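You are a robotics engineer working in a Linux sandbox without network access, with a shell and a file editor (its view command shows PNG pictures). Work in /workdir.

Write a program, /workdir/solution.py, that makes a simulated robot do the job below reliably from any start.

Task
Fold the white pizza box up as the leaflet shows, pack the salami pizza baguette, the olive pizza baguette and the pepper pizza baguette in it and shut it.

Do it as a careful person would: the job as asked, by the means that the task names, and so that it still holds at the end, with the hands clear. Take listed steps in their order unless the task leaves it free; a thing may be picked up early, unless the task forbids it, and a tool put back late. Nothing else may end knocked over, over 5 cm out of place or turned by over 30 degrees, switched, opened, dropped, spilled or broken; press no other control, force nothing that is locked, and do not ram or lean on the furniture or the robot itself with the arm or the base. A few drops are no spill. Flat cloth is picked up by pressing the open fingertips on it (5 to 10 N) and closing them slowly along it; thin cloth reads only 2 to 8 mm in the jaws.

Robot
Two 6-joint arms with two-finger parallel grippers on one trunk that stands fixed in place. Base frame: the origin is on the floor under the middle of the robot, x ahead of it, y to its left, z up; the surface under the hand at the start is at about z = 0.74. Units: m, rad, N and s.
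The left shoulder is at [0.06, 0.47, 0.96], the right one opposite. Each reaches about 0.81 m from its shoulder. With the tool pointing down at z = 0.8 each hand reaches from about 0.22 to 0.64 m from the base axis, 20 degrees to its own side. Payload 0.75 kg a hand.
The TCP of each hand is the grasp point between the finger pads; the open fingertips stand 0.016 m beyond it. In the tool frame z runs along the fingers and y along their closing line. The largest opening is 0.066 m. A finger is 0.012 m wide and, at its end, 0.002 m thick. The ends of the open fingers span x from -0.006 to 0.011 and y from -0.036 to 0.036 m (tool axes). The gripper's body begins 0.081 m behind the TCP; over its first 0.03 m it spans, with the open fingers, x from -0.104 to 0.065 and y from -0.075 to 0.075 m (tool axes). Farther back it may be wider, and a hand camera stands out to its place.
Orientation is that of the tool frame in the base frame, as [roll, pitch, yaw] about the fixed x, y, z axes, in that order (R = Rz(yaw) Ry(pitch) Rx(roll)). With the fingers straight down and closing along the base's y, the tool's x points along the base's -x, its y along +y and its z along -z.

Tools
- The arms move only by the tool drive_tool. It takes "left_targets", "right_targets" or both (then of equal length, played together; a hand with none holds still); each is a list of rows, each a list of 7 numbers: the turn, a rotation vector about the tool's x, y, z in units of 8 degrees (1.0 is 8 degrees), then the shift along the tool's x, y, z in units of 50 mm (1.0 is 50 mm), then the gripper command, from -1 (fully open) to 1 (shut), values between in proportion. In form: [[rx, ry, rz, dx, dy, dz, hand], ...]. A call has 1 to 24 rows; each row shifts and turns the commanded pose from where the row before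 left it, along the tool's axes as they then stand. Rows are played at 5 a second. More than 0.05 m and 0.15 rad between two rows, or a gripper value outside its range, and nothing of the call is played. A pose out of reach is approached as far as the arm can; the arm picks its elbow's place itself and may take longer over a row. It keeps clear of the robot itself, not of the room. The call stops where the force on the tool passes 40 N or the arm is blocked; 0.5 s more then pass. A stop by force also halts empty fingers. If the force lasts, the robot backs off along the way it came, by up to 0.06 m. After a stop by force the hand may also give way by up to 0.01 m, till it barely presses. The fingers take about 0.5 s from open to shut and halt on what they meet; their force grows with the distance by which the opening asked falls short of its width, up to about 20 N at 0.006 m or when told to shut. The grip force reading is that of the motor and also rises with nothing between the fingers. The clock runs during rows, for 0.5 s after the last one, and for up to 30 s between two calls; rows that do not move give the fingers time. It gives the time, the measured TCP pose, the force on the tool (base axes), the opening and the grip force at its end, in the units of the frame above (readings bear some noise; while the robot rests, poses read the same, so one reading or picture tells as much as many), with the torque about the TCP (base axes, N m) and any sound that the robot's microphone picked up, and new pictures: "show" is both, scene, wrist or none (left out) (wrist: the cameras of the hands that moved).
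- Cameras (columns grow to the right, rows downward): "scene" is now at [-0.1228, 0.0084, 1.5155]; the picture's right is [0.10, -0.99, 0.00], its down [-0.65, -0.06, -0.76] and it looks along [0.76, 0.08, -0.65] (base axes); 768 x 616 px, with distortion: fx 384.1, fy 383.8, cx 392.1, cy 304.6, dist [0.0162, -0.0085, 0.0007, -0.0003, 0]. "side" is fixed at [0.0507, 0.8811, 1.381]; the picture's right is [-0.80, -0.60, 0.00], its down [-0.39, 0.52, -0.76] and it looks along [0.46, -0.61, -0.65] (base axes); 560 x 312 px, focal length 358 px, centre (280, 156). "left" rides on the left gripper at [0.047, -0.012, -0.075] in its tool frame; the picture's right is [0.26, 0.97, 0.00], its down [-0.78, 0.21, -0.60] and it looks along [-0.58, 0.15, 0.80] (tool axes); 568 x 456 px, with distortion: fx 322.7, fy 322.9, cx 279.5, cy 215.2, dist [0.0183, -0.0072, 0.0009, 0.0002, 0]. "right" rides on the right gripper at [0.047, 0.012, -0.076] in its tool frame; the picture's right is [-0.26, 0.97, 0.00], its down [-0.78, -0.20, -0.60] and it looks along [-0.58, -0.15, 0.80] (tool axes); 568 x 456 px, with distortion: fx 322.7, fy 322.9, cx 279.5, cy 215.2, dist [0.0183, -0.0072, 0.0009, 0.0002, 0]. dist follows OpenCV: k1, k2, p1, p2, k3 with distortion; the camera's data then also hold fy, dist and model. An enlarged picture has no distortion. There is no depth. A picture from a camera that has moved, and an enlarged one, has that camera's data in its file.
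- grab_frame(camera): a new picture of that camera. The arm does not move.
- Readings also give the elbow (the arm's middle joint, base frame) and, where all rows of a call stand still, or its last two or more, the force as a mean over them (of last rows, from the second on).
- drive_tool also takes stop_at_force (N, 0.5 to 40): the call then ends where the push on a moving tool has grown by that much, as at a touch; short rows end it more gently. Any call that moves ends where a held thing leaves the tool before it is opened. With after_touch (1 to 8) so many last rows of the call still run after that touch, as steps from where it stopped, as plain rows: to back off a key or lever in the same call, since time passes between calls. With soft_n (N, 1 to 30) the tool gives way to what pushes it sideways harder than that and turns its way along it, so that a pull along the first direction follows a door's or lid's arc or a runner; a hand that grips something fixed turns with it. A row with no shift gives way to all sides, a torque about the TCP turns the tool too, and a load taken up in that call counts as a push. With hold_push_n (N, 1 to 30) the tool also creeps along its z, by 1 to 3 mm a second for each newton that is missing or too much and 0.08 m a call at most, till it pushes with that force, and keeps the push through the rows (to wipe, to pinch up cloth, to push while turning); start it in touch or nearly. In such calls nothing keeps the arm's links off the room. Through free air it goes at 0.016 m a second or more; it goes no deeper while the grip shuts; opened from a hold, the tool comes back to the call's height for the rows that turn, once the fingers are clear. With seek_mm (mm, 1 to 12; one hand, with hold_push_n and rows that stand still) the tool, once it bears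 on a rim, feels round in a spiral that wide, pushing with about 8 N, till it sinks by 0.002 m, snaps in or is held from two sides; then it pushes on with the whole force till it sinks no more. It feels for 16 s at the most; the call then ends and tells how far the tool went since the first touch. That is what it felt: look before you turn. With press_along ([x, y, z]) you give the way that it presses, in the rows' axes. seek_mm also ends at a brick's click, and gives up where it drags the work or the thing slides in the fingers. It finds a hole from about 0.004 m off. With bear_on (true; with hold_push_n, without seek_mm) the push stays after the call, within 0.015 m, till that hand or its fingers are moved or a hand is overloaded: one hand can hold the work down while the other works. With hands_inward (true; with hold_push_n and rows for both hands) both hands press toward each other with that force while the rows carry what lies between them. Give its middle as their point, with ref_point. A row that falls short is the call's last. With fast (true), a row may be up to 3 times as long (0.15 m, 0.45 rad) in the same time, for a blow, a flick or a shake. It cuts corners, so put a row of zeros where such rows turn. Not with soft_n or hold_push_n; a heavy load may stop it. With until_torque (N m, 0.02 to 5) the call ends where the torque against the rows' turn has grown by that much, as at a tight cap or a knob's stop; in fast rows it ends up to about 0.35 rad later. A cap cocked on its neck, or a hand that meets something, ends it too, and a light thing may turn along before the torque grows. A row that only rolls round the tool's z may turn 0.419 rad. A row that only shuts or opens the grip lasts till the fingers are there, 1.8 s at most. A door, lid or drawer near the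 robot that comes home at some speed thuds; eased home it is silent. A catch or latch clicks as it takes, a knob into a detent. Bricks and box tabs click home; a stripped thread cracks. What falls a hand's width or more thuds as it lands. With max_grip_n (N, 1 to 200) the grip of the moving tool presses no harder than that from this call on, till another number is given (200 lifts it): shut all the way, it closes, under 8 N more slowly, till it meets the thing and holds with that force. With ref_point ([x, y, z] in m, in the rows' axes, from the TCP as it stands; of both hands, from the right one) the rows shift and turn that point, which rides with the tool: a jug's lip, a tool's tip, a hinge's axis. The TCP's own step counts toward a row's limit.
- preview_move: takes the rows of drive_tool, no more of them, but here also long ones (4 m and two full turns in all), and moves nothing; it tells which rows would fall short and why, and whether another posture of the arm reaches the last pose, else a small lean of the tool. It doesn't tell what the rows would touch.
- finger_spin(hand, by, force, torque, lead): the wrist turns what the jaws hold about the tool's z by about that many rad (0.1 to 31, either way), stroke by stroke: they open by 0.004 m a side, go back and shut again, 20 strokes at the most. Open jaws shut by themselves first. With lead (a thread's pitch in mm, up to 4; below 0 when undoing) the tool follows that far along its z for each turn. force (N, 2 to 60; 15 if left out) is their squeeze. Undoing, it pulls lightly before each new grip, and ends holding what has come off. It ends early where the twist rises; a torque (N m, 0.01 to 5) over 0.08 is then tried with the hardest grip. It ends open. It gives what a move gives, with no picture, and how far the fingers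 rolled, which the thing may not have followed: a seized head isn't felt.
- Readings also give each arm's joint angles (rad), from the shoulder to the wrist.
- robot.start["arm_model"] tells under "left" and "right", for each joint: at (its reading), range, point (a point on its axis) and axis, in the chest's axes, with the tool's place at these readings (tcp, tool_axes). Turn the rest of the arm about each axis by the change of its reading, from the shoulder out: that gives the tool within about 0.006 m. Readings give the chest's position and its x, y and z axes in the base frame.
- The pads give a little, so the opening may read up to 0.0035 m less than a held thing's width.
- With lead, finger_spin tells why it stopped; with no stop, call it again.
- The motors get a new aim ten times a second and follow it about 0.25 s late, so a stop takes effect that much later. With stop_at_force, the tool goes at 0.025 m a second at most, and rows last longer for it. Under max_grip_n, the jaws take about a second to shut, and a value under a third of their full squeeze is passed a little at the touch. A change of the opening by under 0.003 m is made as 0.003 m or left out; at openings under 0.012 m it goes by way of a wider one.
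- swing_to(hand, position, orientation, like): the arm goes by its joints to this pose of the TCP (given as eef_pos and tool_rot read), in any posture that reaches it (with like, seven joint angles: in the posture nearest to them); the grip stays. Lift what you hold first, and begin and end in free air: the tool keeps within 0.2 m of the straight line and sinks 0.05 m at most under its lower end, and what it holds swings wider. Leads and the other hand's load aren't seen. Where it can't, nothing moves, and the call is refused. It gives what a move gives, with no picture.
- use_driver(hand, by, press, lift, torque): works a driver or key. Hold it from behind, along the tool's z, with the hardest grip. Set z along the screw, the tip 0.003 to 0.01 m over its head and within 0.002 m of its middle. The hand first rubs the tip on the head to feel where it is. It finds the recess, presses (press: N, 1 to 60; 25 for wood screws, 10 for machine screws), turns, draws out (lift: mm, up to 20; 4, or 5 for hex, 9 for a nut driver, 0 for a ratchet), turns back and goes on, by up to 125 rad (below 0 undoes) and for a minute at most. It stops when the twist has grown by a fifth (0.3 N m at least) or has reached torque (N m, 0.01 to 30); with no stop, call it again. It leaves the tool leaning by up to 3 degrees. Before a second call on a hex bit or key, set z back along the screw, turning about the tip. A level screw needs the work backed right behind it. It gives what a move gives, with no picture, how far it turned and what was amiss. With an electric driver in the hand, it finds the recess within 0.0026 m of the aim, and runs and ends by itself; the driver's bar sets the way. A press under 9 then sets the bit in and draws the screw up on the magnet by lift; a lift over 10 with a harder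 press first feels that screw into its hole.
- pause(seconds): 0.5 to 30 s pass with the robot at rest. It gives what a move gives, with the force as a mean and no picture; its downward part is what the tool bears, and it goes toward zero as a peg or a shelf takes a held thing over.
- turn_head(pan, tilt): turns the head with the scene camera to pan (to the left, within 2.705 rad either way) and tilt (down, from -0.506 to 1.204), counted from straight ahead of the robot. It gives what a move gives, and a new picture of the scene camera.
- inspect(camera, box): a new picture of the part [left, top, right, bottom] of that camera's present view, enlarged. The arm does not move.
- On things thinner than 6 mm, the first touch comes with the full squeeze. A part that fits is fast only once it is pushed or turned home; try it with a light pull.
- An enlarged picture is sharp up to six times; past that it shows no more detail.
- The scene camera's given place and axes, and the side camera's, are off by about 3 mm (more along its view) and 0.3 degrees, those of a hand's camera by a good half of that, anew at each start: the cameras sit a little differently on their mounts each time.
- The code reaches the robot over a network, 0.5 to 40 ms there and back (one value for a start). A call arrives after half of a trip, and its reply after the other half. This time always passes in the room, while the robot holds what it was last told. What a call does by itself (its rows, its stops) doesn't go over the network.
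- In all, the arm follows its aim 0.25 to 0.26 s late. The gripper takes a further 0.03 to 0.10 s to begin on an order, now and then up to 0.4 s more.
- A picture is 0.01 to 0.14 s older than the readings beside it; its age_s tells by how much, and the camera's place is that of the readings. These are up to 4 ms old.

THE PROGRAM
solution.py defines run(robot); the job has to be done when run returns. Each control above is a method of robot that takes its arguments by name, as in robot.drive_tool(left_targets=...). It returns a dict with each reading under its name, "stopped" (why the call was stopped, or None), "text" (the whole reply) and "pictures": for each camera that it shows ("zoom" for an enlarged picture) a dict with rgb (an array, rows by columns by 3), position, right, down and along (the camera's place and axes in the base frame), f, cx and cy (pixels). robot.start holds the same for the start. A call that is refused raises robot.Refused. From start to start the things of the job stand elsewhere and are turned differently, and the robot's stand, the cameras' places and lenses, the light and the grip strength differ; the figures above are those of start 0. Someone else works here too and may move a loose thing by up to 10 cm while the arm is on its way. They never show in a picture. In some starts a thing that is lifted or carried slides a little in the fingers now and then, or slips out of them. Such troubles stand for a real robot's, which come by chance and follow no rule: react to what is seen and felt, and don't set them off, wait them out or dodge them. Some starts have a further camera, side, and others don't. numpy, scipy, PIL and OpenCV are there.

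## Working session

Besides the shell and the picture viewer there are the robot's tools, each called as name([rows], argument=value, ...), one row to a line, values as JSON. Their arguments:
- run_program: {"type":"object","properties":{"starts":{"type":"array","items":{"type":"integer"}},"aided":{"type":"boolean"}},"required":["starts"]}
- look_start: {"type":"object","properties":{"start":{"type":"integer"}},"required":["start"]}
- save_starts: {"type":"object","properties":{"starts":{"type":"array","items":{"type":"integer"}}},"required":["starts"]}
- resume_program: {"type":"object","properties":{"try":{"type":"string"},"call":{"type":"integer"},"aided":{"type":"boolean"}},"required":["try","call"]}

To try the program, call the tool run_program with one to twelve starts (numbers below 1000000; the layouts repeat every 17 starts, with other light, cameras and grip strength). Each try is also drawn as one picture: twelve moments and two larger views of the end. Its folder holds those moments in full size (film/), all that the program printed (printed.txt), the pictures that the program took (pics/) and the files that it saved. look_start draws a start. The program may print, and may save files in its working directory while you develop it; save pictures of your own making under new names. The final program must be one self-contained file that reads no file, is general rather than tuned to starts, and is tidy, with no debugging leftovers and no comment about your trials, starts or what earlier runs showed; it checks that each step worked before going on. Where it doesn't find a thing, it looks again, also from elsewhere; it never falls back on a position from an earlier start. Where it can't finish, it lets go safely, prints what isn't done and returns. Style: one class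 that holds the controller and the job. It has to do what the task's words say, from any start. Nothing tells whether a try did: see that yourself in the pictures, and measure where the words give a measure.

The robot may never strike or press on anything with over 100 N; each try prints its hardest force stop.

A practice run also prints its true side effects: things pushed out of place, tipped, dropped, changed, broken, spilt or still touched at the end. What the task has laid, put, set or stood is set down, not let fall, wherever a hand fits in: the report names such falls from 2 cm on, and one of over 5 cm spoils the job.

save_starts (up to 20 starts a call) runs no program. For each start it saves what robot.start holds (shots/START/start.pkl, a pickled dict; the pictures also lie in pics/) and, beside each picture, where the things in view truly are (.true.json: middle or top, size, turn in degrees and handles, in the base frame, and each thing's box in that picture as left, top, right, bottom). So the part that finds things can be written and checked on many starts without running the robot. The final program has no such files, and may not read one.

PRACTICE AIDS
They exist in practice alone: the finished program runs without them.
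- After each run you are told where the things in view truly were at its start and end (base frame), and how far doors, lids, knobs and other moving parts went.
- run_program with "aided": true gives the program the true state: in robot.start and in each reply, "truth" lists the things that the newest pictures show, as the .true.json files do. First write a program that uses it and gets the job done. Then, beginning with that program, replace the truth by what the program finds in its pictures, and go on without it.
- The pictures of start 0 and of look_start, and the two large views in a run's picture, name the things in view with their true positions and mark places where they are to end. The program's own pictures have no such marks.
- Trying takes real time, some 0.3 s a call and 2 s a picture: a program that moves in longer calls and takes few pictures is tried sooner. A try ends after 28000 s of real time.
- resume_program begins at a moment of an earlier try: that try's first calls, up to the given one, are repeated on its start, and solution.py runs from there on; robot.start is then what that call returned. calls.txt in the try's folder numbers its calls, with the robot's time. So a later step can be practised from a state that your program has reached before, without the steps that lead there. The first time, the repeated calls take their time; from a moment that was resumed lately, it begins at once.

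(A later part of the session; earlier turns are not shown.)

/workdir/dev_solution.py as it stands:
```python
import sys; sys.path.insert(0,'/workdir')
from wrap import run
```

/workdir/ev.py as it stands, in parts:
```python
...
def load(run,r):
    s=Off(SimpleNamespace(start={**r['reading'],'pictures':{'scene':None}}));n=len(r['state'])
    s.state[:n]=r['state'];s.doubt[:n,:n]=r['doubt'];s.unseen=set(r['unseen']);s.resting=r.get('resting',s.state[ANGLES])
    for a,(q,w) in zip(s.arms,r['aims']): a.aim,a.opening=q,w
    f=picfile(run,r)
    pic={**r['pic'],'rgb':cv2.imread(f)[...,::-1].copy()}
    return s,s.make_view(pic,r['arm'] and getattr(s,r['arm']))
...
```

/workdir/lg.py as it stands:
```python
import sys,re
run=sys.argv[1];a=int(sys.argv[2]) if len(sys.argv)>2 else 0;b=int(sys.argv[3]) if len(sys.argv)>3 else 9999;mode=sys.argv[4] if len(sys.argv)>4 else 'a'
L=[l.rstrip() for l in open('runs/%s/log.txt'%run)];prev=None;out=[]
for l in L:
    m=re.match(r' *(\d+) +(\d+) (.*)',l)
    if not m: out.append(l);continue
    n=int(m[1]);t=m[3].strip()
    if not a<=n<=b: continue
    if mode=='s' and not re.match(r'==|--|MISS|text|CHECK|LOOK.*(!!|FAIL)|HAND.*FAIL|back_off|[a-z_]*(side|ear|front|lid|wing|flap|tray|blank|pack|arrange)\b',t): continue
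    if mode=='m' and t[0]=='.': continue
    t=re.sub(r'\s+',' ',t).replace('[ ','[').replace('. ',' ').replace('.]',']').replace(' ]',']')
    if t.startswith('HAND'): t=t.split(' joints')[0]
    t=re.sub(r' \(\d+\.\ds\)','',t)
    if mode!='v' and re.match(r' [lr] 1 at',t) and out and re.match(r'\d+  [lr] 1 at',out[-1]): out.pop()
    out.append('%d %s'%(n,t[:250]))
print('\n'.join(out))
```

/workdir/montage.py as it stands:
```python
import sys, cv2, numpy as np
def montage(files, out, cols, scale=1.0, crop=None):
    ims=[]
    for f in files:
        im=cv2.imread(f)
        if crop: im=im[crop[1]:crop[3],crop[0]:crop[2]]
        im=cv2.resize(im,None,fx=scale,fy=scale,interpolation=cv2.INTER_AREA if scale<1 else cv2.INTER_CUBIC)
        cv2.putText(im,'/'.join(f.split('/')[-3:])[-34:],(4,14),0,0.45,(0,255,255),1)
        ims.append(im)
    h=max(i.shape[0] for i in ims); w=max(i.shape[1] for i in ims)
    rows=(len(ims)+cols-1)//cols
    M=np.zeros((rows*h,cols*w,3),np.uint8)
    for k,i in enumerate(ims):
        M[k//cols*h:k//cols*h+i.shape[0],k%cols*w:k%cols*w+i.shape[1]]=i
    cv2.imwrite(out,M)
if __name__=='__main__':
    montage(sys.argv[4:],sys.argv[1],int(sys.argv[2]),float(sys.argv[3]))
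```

```bash
cd /workdir && python3 - <<'EOF'
import pickle,numpy as np
np.set_printoptions(precision=2,suppress=True,linewidth=190)
for r in pickle.load(open('runs/064_start2/out.pkl','rb')):
    if r[0]=='swing': print('swing m0-m1',np.degrees(r[1]-r[2]))
    else: print(np.degrees(r[1]).round(),r[3].astype(int),np.degrees(r[2]-r[4]))
EOF
```

```text
[10. 20. 85. 10. 75.  0.] [-1  1  1  1 -1 -1] [-0.14  0.51  0.59 -0.11 -0.72 -0.25]
[ 25.   5.  80. -10.  85.  30.] [ 1 -1 -1 -1  1  1] [ 0.41 -0.91 -0.81 -0.63  0.61  0.39]
[  0.  25.  65.   0.  85. -20.] [-1  1 -1  1  1 -1] [ 0.07  0.62 -1.   -0.53  0.12 -0.11]
swing m0-m1 [ 0.03 -0.48  0.23 -0.06 -0.14  0.22]
[10. 20. 85. 10. 75.  0.] [ 1 -1  1  1 -1  1] [ 0.16 -2.08  0.25  0.38 -0.24  0.16]
[ 25.   5.  80. -10.  85.  30.] [ 1 -1 -1 -1  1  1] [-0.05 -1.59 -1.15 -0.17  0.59 -0.4 ]
[  0.  25.  65.   0.  85. -20.] [-1  1 -1  1  1 -1] [-0.27  0.06 -0.86  0.43  0.15 -0.58]
[ 25.   5.  80. -10.  85.  30.] [ 1 -1  1 -1  1  1] [-0.06 -1.87  0.14  0.23  0.16  0.08]
swing m0-m1 [-0.1  -0.12 -0.15  0.    0.05 -0.25]
[10. 20. 85. 10. 75.  0.] [-1  1  1  1 -1 -1] [-0.25 -0.14  0.09  0.61  0.06 -0.25]
[ 25.   5.  80. -10.  85.  30.] [ 1 -1 -1 -1  1  1] [ 0.36 -1.86 -0.78 -0.28  0.17  0.61]
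[  0.  25.  65.   0.  85. -20.] [-1  1 -1  1  1 -1] [-0.29 -0.4  -0.35  0.35 -0.41 -0.18]
[ 25.   5.  80. -10.  85.  30.] [ 1 -1  1 -1  1  1] [ 0.59 -1.9   0.13 -0.54  0.03  0.77]
[10. 20. 85. 10. 75.  0.] [-1  1  1  1 -1 -1] [-0.26 -0.32  0.23  0.37 -0.14 -0.11]
swing m0-m1 [ 0.09 -0.28 -0.13  0.1   0.02 -0.05]
[10. 20. 85. 10. 75.  0.] [ 0 -1 -1  1  1  0] [-0.09 -2.41 -0.33  0.14 -0.02 -0.02]
[ 25.   5.  80. -10.  85.  30.] [ 1 -1 -1 -1  1  1] [-0.04 -1.65 -0.73 -0.34  0.05  0.38]
[  0.  25.  65.   0.  85. -20.] [-1  1 -1  1  1 -1] [-0.19  0.04 -0.74 -0.06 -0.12 -0.45]
swing m0-m1 [ 0.04 -0.36 -0.05 -0.09 -0.04  0.17]
[10. 20. 85. 10. 75.  0.] [ 1 -1  1  1 -1  1] [-0.02 -1.92  0.43  0.57 -0.51 -0.29]
[ 25.   5.  80. -10.  85.  30.] [ 1 -1 -1 -1  1  1] [ 0.29 -1.61 -0.82 -0.36  0.32  0.4 ]
[  0.  25.  65.   0.  85. -20.] [-1  1 -1  1  1 -1] [-0.33 -0.09 -0.58  0.41 -0.06 -0.75]
[ 25.   5.  80. -10.  85.  30.] [ 1 -1  1 -1  1  1] [-0.21 -1.86  0.32  0.15  0.   -0.02]
swing m0-m1 [-0.06 -0.16 -0.34  0.15  0.05 -0.36]
[10. 20. 85. 10. 75.  0.] [-1  1  1  1 -1 -1] [-0.32 -0.21  0.62  0.39 -0.34 -0.21]
[ 25.   5.  80. -10.  85.  30.] [ 1 -1 -1 -1  1  1] [ 0.42 -1.85 -0.25 -0.55 -0.22  0.78]
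[  0.  25.  65.   0.  85. -20.] [-1  1 -1  1  1 -1] [-0.26 -0.29 -0.36  0.18 -0.03 -0.26]
[ 25.   5.  80. -10.  85.  30.] [ 1 -1  1 -1  1  1] [ 0.21 -1.94  0.41 -0.4   0.04  0.74]
[10. 20. 85. 10. 75.  0.] [-1  1  1  1 -1 -1] [ 0.   -0.04  0.67  0.11 -0.8   0.23]
swing m0-m1 [ 0.03 -0.3  -0.17 -0.14  0.11  0.09]
[10. 20. 85. 10. 75.  0.] [ 1 -1 -1 -1 -1  1] [ 0.08 -2.26 -0.37  0.18 -0.59 -0.11]
[ 25.   5.  80. -10.  85.  30.] [ 1 -1 -1 -1  1  1] [-0.09 -1.59 -1.06  0.04  0.54  0.11]
[  0.  25.  65.   0.  85. -20.] [-1  1 -1  1  1 -1] [-0.08  0.02 -0.83  0.17 -0.18 -0.37]
[  0.  25.  65.   0.  85. -20.] [-1  1 -1  1  1 -1] [ 0.03 -0.07 -0.76  0.06 -0.07 -0.01]
```

```bash
cd /workdir && cp dev_solution.py solution.py; python3 lg.py 063_start10 189 330 | cut -c1-200
```

```text
189 CHECKPOINT 4 call 189
189 == 4 fold the ears in
189 fold_ears
189 restore_blank
189 approach right [0 -190 11] [0 -190 71]
191  r 32 at [-3.1 -192.8 62.9] off [-3.1 -2.8 -8.1] 0.8° w 40.8/40 F [-7 -13 2]
192 LOOK ok 0.92 box [407 333] -2.0 err [-0.6 3.5] 0.2 |NS 81/82 FS 87/86 FB -9/? FF -8/-9
193 HAND right ok 0.93 tip moved [0.1 -0.1 0.2]
194  r 1 at [-4.6 -194.1 61.4] off [-4.6 -4.1 -9.6] 1.0° w 40.8/40 F [10 18 -4]
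195  r 5 at [-4.3 -190 9.1] off [-4.3 0 -1.9] 0.2° w 40.8/40 F [-7 -14 7]
197  r 1 at [0.6 -189.9 11.4] off [0.6 0.1 0.4] 0.3° w 40.8/40 F [-1 1 -2]
197 press_down right 8
198  r 10 at [5.1 -183.9 9.1] off [5.1 6.1 -1.9] 2.1° w 40.8/40 F [-8 -14 8] hold_push_n bear_on
198 fold_back_ear far
198 approach left [116 148 28]
199  l 20 at [118 148.6 76.8] off [-3.1 0.2 -5.7] 0.4° w 28.7/30 F [-11 -0 0]
200 LOOK ok 0.90 box [412 342] -1.6 err [-0.1 3.6] 0.1 |NS 81/? FS 87/86 FB -9/-9 FF -8/-9
201 HAND left FAIL 0.54 tip moved [0 0 0]
202  l 1 at [117.6 147.7 75.5] off [-3.5 -0.7 -7] 0.5° w 28.7/30 F [-13 -1 1]
203  l 5 at [112.2 149.2 20.7] off [-4.1 0.8 -7] 0.8° w 28.7/30 F [0 1 3]
206  l 1 at [117.8 148.1 27.4] off [1.6 -0.3 -0.3] 0.3° w 28.7/30 F [7 1 -5]
206 pinch left
207  l 5 at [119.5 148.5 29.1] off [3.3 0.1 1.3] 0.9° w 1.9/0 F [7 2 -0]
207 crease left -9.26 150 84 20
209  l 40 at [85.4 63.9 32.5] off [-0.7 0.2 2.1] 0.5° w 1.9/0 F [-8 1 3]
212  l 17 at [63.3 109.2 33.5] off [-0.3 1.1 1.1] 0.6° w 1.9/0 F [11 -0 -3]
212 let_go left 0.024
213  l 3 at [63.4 109.7 33.8] off [-0.2 1.6 1.4] 0.6° w 23.8/24 F [4 -0 -3] max_grip_n
214  l 3 at [67.3 110.9 91.7] off [-1.5 2.8 -0.5] 0.3° w 23.8/24 F [1 -1 -6]
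215  l 14 at [-116 269.2 304.6] off [-2.2 -1.1 -6.5] 1.2° w 29.8/30 F [7 4 2]
216 LOOK ok 0.87 box [414 344] -1.8 err [-0.1 3.8] 0.0 |NS 81/82 FS 87/86 FB 85/84 FF -7/-9
216 fold_back_ear near
216 approach left [-110 149 28]
217  l 16 at [-117.7 148.5 79.2] off [-2.4 -0.4 -3.8] 0.7° w 29.8/30 F [0 1 5]
218 LOOK ok 0.87 box [414 344] -1.8 err [-0.3 3.8] 0.1 |NS 81/82 FS 87/? FB 85/? FF -8/-9 IW 3/0
219 HAND left ok 0.75 tip moved [0.3 0.2 0]
220  l 1 at [-117.9 148.1 78.2] off [-2.6 -0.8 -4.9] 0.9° w 29.8/30 F [1 1 3]
221  l 5 at [-114.1 147.5 24.6] off [-3.6 -1.4 -3.6] 0.9° w 29.8/30 F [1 0 4]
224  l 1 at [-110.7 148.3 27.3] off [-0.2 -0.6 -0.9] 0.3° w 29.8/30 F [1 -2 -8]
224 pinch left
225  l 5 at [-110.6 149.2 27.8] off [-0.1 0.2 -0.5] 0.2° w 1.9/0 F [2 2 -1]
225 crease left -1.62 150 84 20
227  l 38 at [-86.1 62.7 30.9] off [-0 -1.1 0.5] 0.6° w 1.9/0 F [9 -5 -8]
230  l 17 at [-63.8 108.2 33.6] off [-0.2 0.1 1.3] 0.4° w 1.9/0 F [3 -0 3]
230 let_go left 0.024
231  l 3 at [-66.6 108.4 32.8] off [-3 0.3 0.5] 0.3° w 23.8/24 F [2 -0 2] max_grip_n
232  l 3 at [-70.7 109.7 91.1] off [-1.9 1.6 -1] 0.5° w 23.8/24 F [-0 -0 -6]
233  l 12 at [-117.1 268 304] off [-0.2 0.6 -7.2] 1.2° w 29.8/30 F [2 1 -4]
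234 LOOK ok 0.89 box [414 346] -1.7 err [0.2 3.9] 0.2 |NS 81/82 FS 87/86 NB 85/84 FB 84/84 FF -8/-9 IW 3/0
234 fold_front_ear far
234 approach left [133 -150 32] [133 -150 82]
235  l 24 at [128.4 -146.9 75.4] off [-4.2 2.6 -6.8] 0.5° w 0.0/0 F [-11 4 2]
236 LOOK ok 0.84 box [414 346] -1.7 err [0.3 3.7] 0.1 |NS 81/82 FS 87/86 NB 85/? FB 84/84 FF -8/-9 IW 3/0
237 HAND left FAIL 0.57 tip moved [0 0 0]
238  l 1 at [129 -147.6 74.8] off [-3.5 2 -7.3] 0.3° w 0.0/0 F [-9 3 2]
239  l 5 at [127.1 -147.3 25.6] off [-5.4 2.3 -6.5] 0.7° w 0.0/0 F [2 0 4]
242  l 1 at [129.6 -148.7 25.6] off [-2.9 0.9 -6.6] 0.3° w 0.0/0 F [12 -4 -5]
243  l 16 at [76 -95.8 35.9] off [2 -4.2 3.7] 1.3° w 0.0/0 F [-8 -2 6]
246  l 10 at [78.4 -140.7 77.8] off [-0.8 -0.5 -4.4] 0.5° w 0.0/0 F [0 -1 -5]
247  l 22 at [-118.7 265.7 304.2] off [-2.4 -0.2 -7] 1.1° w 30.3/30 F [8 4 2]
248 LOOK ok 0.92 box [405 348] 0.2 err [-0.8 3.3] -0.1 |NS 82/82 FS 87/87 NB 84/84 FB 84/84 FF 92/92
248 fold_front_ear near
248 approach left [-132 -152 32] [-132 -152 82]
249  l 24 at [-135 -149.9 78.6] off [-3.2 2.4 -3.6] 0.6° w 0.0/0 F [1 -1 4]
250 LOOK ok 0.92 box [405 348] 0.2 err [-0.9 3.6] -0.0 |NS 82/82 FS 86/87 NB 85/84 FB 84/84 FF 91/92
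251 HAND left FAIL 0.25 tip moved [0 0 0]
252  l 1 at [-136.1 -150.2 77.5] off [-4.3 2.1 -4.6] 0.7° w 0.0/0 F [0 1 4]
253  l 5 at [-136.1 -149.9 28.2] off [-4.3 2.3 -4] 0.9° w 0.0/0 F [-1 0 3]
256  l 1 at [-132.2 -152.9 30.8] off [-0.4 -0.7 -1.4] 0.3° w 0.0/0 F [2 -2 -5]
257  l 15 at [-79.7 -92.7 33.6] off [-1.1 -1 1.4] 0.7° w 0.0/0 F [6 -4 -3]
260  l 10 at [-85.3 -139.3 78.8] off [-1.6 0.9 -3.4] 0.5° w 0.0/0 F [-1 0 -6]
261  l 22 at [-100.4 268 306.9] off [-2.4 0.4 -4.3] 1.1° w 30.3/30 F [2 0 -4]
262 LOOK ok 0.91 box [409 349] -1.0 err [-0.6 3.8] -0.1 |NS 77/77 FS 87/87 NB 85/84 FB 85/84 NF 90/91 FF 91/92
263  r 3 at [-4.3 -210.2 20.7] off [0.5 -3.7 -50.3] 0.4° w 40.8/40 F [6 13 -4]
266  r 41 at [-80.6 -946.9 300.9] off [-1.6 0.3 -9.2] 1.5° w 40.8/40 F [-1 -0 3]
267 LOOK ok 0.87 box [406 338] -1.4 err [-0.6 3.5] 0.1 |NS 77/77 FS 87/? NB 85/84 FB 84/84 NF 90/? FF 91/?
268 CHECKPOINT 5 call 268
268 == 5 lock the front wall
268 lock_front
268 restore_blank
268 raise_front
268 approach left [-112 35 26]
269  l 17 at [-125.7 54.2 76.7] off [-3 0.4 -0.2] 0.3° w 30.3/30 F [-0 1 5]
270 LOOK ok 0.88 box [405 338] -1.4 err [-0.5 3.8] 0.3 |NS 77/77 FS 87/87 NB 86/84 FB 85/84 NF 90/91 FF 91/92
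271 HAND left FAIL 0.30 tip moved [0 0 0]
272  l 1 at [-126.1 53.2 76] off [-3.4 -0.6 -1] 0.3° w 30.3/30 F [0 1 5]
273  l 5 at [-113.7 34.6 25.4] off [-1.9 -0.4 -1.1] 0.1° w 30.3/30 F [-6 1 4]
274  l 1 at [-112.4 34.4 25.5] off [-0.6 -0.6 -1] 0.3° w 30.3/30 F [-2 -2 -2]
274 pinch left
275  l 5 at [-110.5 34.3 26.6] off [1.3 -0.7 0.2] 0.4° w 1.9/0 F [-1 0 1]
275 approach right [-75 -234 34] [-75 -234 76]
277  r 30 at [-77.7 -238.5 68.2] off [-2.7 -5 -7.8] 0.6° w 0.0/0 F [-5 -9 3]
278 LOOK ok 0.88 box [409 337] -1.4 err [0.2 4.1] 0.1 |NS 77/77 FS 87/? NB 85/84 FB 85/84 NF 90/91 FF 91/92
279 HAND right ok 0.91 tip moved [0.5 0.2 -0.4]
280  r 1 at [-77.7 -238.1 67.6] off [-2.7 -4.6 -8.4] 0.5° w 0.0/0 F [-6 -9 2]
281  r 5 at [-74.5 -237.6 25.7] off [0.5 -4.1 -8.3] 0.5° w 0.0/0 F [-5 -8 4]
284  r 1 at [-75.8 -234 32.5] off [-0.8 -0.5 -1.5] 0.2° w 0.0/0 F [7 10 -5]
285  l 7 at [-109.5 34.6 81.8] off [-3 -0.6 -4.6] 1.1° w 1.9/0 F [1 -1 -8]
286  r 8 at [-73.1 -203.6 6.3] off [1.9 -2.1 -1.7] 0.4° w 0.0/0 F [-6 -14 3]
287  l 7 at [-104.9 34.8 26.7] off [0.7 -0.2 1.8] 0.5° w 1.9/0 F [-10 4 18]
287 carry [402 243]
288  l 22 at [-107.3 -61.1 26.5] off [3.8 0.9 1.5] 1.0° w 1.9/0 F [-5 10 13]
288  r 22 at [-74.5 -207.1 91.3] off [2.4 -0.9 -2.3] 0.6° w 0.0/0 F [5 10 -5]
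289  r 17 at [-71.8 -67.7 54.7] off [3.2 4.4 14.1] 1.8° w 0.0/0 F [2 4 8]
289 let_go left 0.03 0.07
290  l 3 at [-105.7 34 22.6] off [-0 -1 -2.3] 0.5° w 29.8/30 F [-5 3 4] max_grip_n
291  l 3 at [-105.4 57.3 86.2] off [-2.1 -1.6 -4.5] 0.7° w 29.8/30 F [0 -2 -6]
292  l 20 at [-99 370.5 305] off [-2.4 -1.7 -6.2] 1.3° w 29.8/30 F [2 1 -5]
293 LOOK FAIL 0.70 box [402 243] 0.0 err [-5.6 2.6] -0.8 |NS 77/90!! FS 87/91 NB 85/84 FB 85/84 NF 90/89 FF 91/92 FW 90/87 WT 75/96!! IW 13/12 unseen ['IW', 'WT', 'FW']
294 LOOK ok 0.69 box [404 243] 0.6 err [-4 2] -0.2 |NS 79/90!! FS 87/91 NB 87/84 FB 83/84 NF 90/89 FF 91/92 FW 88/87 WT 73/96!! IW 13/12
294 approach left [45 -89 66] [45 -89 101]
295  l 22 at [40.3 -88.6 96.1] off [-4.7 0.9 -5] 0.5° w 58.5/59 F [-8 5 1]
296 LOOK ok 0.85 box [406 244] 0.8 err [-1.6 2.9] 0.0 |NS 91/90 FS 90/92 NB 83/84 FB 84/84 NF 90/89 FF 91/92 FW 88/87 WT 95/97 IW 12/12
297 HAND left FAIL 0.70 tip moved [0 0 0]
298  l 1 at [39.2 -89.8 95.7] off [-5.8 -0.3 -5.4] 0.4° w 58.5/59 F [-8 6 -0]
299  l 4 at [39.8 -88.1 60.1] off [-5.2 1.4 -6] 0.8° w 58.5/59 F [1 -1 4]
302  l 1 at [45.9 -88.5 64.5] off [0.9 1 -1.6] 0.1° w 58.5/59 F [-1 -1 -6]
303  l 5 at [46.6 -86.5 40.7] off [1.6 -0.2 1.7] 0.4° w 51.5/51 F [8 -7 -3]
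304  r 2 at [-80.9 -70.8 92.7] off [-0.8 0.5 2.1] 0.6° w 0.0/0 F [-0 -1 -5]
307  r 52 at [-107.8 -838.1 297.9] off [-3.3 0.5 -11.8] 2.2° w 30.9/30 F [-4 2 -1]
308  l 5 at [47.8 -92.7 26.5] off [2.8 -2.1 5.5] 1.1° w 42.7/43 F [-8 6 8]
309  l 5 at [50 -100.5 13.8] off [5 -3.9 4.1] 1.2° w 27.2/27 F [2 -0 6]
310  l 2 at [50.1 -100.5 13.5] off [5.1 -3.9 3.8] 1.2° w 27.0/27 F [2 0 6]
311  l 6 at [48.4 -102.3 14.5] off [3.4 0.3 4.5] 0.6° w 16.2/0 F [-7 6 7]
312  l 5 at [47.4 -104 16.4] off [2.4 -1.5 -1.6] 0.7° w 8.8/0 F [9 -7 -6]
313  l 5 at [46.5 -104.4 15.1] off [1.5 -0.7 2.9] 0.5° w 10.4/0 F [8 -6 3]
314  l 5 at [47.1 -103.1 13.6] off [2.1 -0.3 0.3] 0.3° w 8.3/0 F [-10 8 3]
315 text: None ['heard: click, click']
315  l 5 at [47.2 -103 15.9] off [2.2 0.9 3.6] 0.6° w 10.0/0 F [10 -7 3]
316  l 5 at [45.8 -103.4 13] off [0.8 -0.4 -0.3] 0.4° w 8.3/0 F [-10 8 2]
316 let_go left 0.04 0.07
317  l 3 at [45.9 -102.4 12.8] off [0.9 0.6 -0.5] 0.2° w 40.3/40 F [-8 8 2] max_grip_n
318  l 3 at [44.7 -107.2 78.8] off [-0.3 -0.5 -4.4] 0.3° w 40.3/40 F [1 -0 -6]
319  l 24 at [-97.7 371.3 305.8] off [-2.6 -2.1 -5.3] 1.2° w 40.3/40 F [8 4 3]
323 LOOK ok 0.80 box [403 243] 0.7 err [-2.9 1.9] -0.3 |NS 91/? FS 87/? NB 82/84 FB 83/84 NF 90/? FF 97/? FW 89/? WT 92/? IW 95/?
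```

```bash
cd /workdir && python3 lg.py 063_start12 0 999 s | cut -c1-260 | tail -42
```

```text
182 fold_front_ear far
186 HAND left FAIL 0.38 tip moved [0 0 0]
198 fold_front_ear near
201 LOOK FAIL 0.70 box [399 98] 1.5 err [-2.9 1.4] 0.1 |NS 85/85 FS 86/85 NB 85/84 FB 84/84 NF -3/-3 FF 42/42
203 HAND left FAIL 0.33 tip moved [0 0 0]
220 restore_blank
230 fold_front_ear far
234 HAND left FAIL 0.42 tip moved [0 0 0]
252 CHECKPOINT 5 call 252
252 == 5 lock the front wall
252 lock_front
252 restore_blank
252 raise_front
256 HAND left FAIL 0.60 tip moved [0 0 0]
281 LOOK FAIL 0.67 box [376 87] 0.0 err [-5.9 0.8] -1.1 |NS 86/89 FS 75/92!! NB 85/84 FB 84/84 NF 86/90 FF 92/108!! FW 90/90 WT 75/87!! IW 13/13 unseen ['WT', 'FW', 'IW']
282 LOOK ok 0.84 box [377 87] 1.1 err [-4.6 0.7] -0.0 |NS 90/89 FS 89/92 NB 85/84 FB 84/84 NF 87/90 FF 92/108!! FW 90/90 WT 78/88!! IW 20/13!!
286 HAND left FAIL 0.65 tip moved [0 0 0]
293 text: None ['right hand out of reach, approached as far as the arm can: row 2 (row 2: the arm would meet the other arm; short by 0.01 m and 0.0 rad)']
293 MISS the arm was stopped: out of reach < play < play < follow < shift < lock_front
293 back_off
306 lock_front
306 restore_blank
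309 LOOK ok 0.86 box [374 95] -0.6 err [-3.7 1.3] 0.1 |NS 86/86 FS 85/85 NB 85/84 FB 84/84 NF 87/87 FF 87/? FW 91/52!! WT 3/53!! IW 84/3!!
310 HAND left FAIL 0.45 tip moved [0 0 0]
322 raise_front
326 HAND left FAIL 0.38 tip moved [0 0 0]
336 HAND right FAIL 0.10 tip moved [0 0 0]
349 LOOK ok 0.87 box [372 91] 1.2 err [-4.3 1.1] -0.2 |NS 92/90 FS 90/91 NB 84/84 FB 84/84 NF 86/90 FF 92/92 FW 86/88 WT 86/98!! IW 18/13
353 HAND left FAIL 0.60 tip moved [0 0 0]
368 MISS the left arm doesn't reach < play < play < follow < lock_front
368 back_off
376 lock_front
376 restore_blank
379 LOOK ok 0.85 box [371 107] 1.1 err [-4 1.2] 0.1 |NS 87/86 FS 84/85 NB 85/84 FB 84/84 NF 87/87 FF 93/? FW 92/52!! WT 98/58!! IW 17/4!!
380 HAND left FAIL 0.53 tip moved [0 0 0]
392 raise_front
396 HAND left FAIL 0.50 tip moved [0 0 0]
406 HAND right FAIL 0.12 tip moved [0 0 0]
419 LOOK ok 0.89 box [371 91] 0.9 err [-4.1 1] 0.1 |NS 92/91 FS 89/90 NB 84/84 FB 84/84 NF 87/90 FF 92/90 FW 86/87 WT 85/98!! IW 17/16
423 HAND left FAIL 0.50 tip moved [0 0 0]
434 text: stopped in row 5 (left hand): the held thing left the tool; the commanded pose is now the measured one ['stopped in row 5 (left hand): the held thing left the tool; the commanded pose is now the measured one']
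438 text: None ['heard: click, click']
```

```bash
cd /workdir && python3 ev.py runs/063_start10:201,237,251,271,297,193 && python3 montage.py /tmp/ev.png 3 0.9 /tmp/ev_start10_{193,201,237,251,271,297}.png
```

```text
063_start10:193 HAND True 0.93 moved [ 0.1 -0.1  0.2]
063_start10:201 HAND False 0.60 moved [0. 0. 0.]
063_start10:237 HAND False 0.60 moved [0. 0. 0.]
063_start10:251 HAND False 0.25 moved [0. 0. 0.]
063_start10:271 HAND False 0.30 moved [0. 0. 0.]
063_start10:297 HAND False 0.70 moved [0. 0. 0.]
5 bad of 6
```

View /tmp/ev.png

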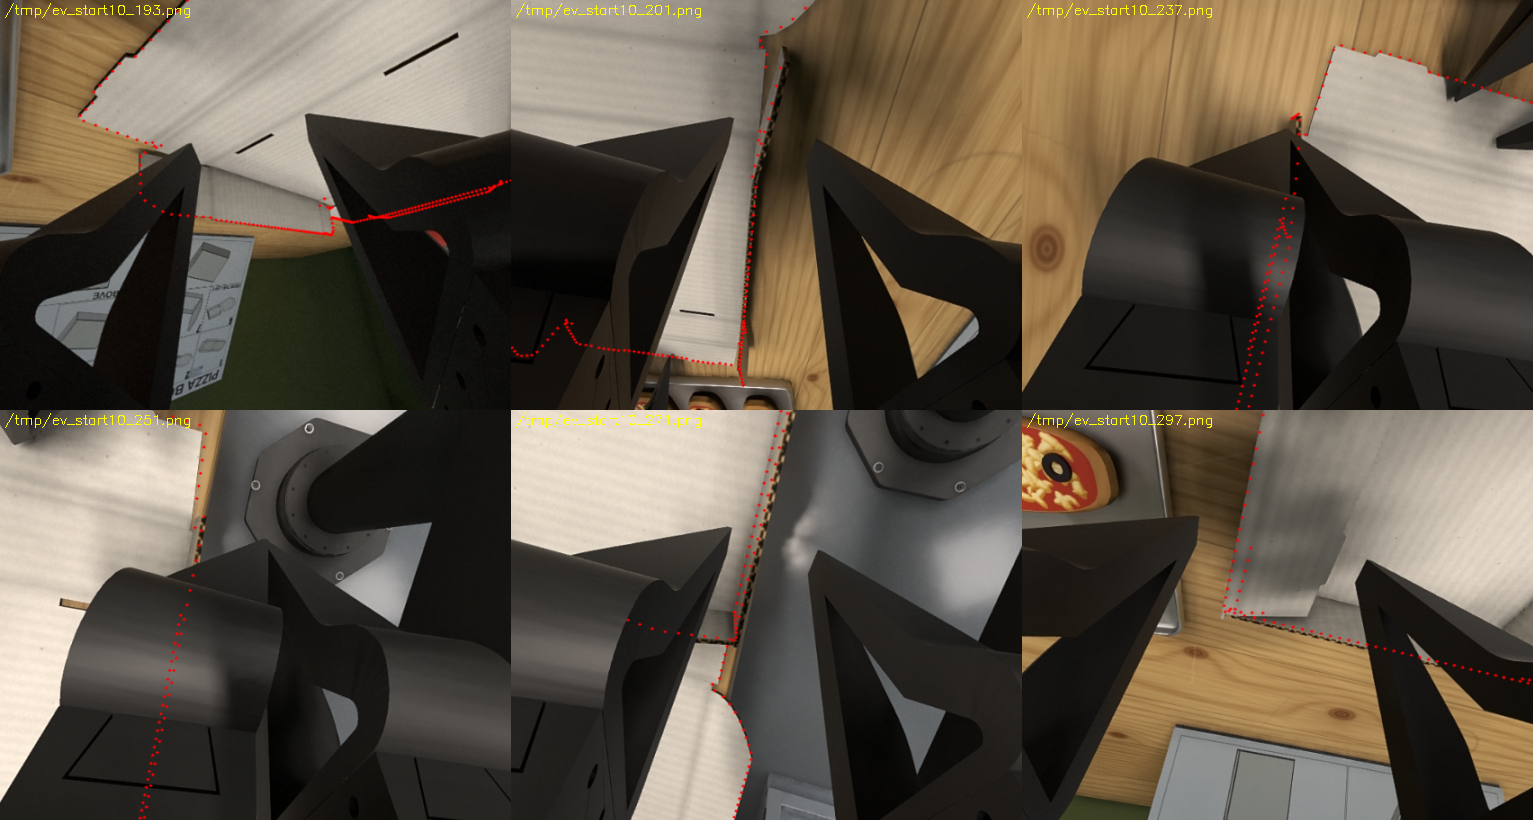

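```bash
cd /workdir && python3 ev.py runs/063_start10:267,296,323 runs/063_start12:309 && python3 - <<'EOF'
import cv2,numpy as np
ims=[cv2.imread('/tmp/ev_start%s.png'%n) for n in('10_267','10_296','10_323','12_309')]
ims=[cv2.resize(i[130:530,280:768],None,fx=1.6,fy=1.6,interpolation=cv2.INTER_CUBIC) for i in ims]
cv2.imwrite('/tmp/ev.png',np.vstack([np.hstack(ims[:2]),np.hstack(ims[2:])]))
EOF
```

```text
063_start10:267 True 0.87 (0.2s) err [-0.6  3.5] 0.1  NS 77/77 FS 87/? NB 85/84 FB 84/84 NF 90/? FF 91/?
063_start10:296 True 0.85 (0.2s) err [-1.6  2.9] 0.0  NS 91/90 FS 90/92 NB 83/84 FB 84/84 NF 90/89 FF 91/92 FW 88/87 WT 95/97 IW 12/12
063_start10:323 True 0.80 (0.7s) err [-2.9  1.9] -0.3  NS 91/? FS 87/? NB 82/84 FB 83/84 NF 90/? FF 97/? FW 89/? WT 92/? IW 95/?
063_start12:309 True 0.86 (0.1s) err [-3.7  1.3] 0.1  NS 86/86 FS 85/85 NB 85/84 FB 84/84 NF 87/87 FF 87/? FW 91/52!! WT 3/53!! IW 84/3!!
1 bad of 4
```

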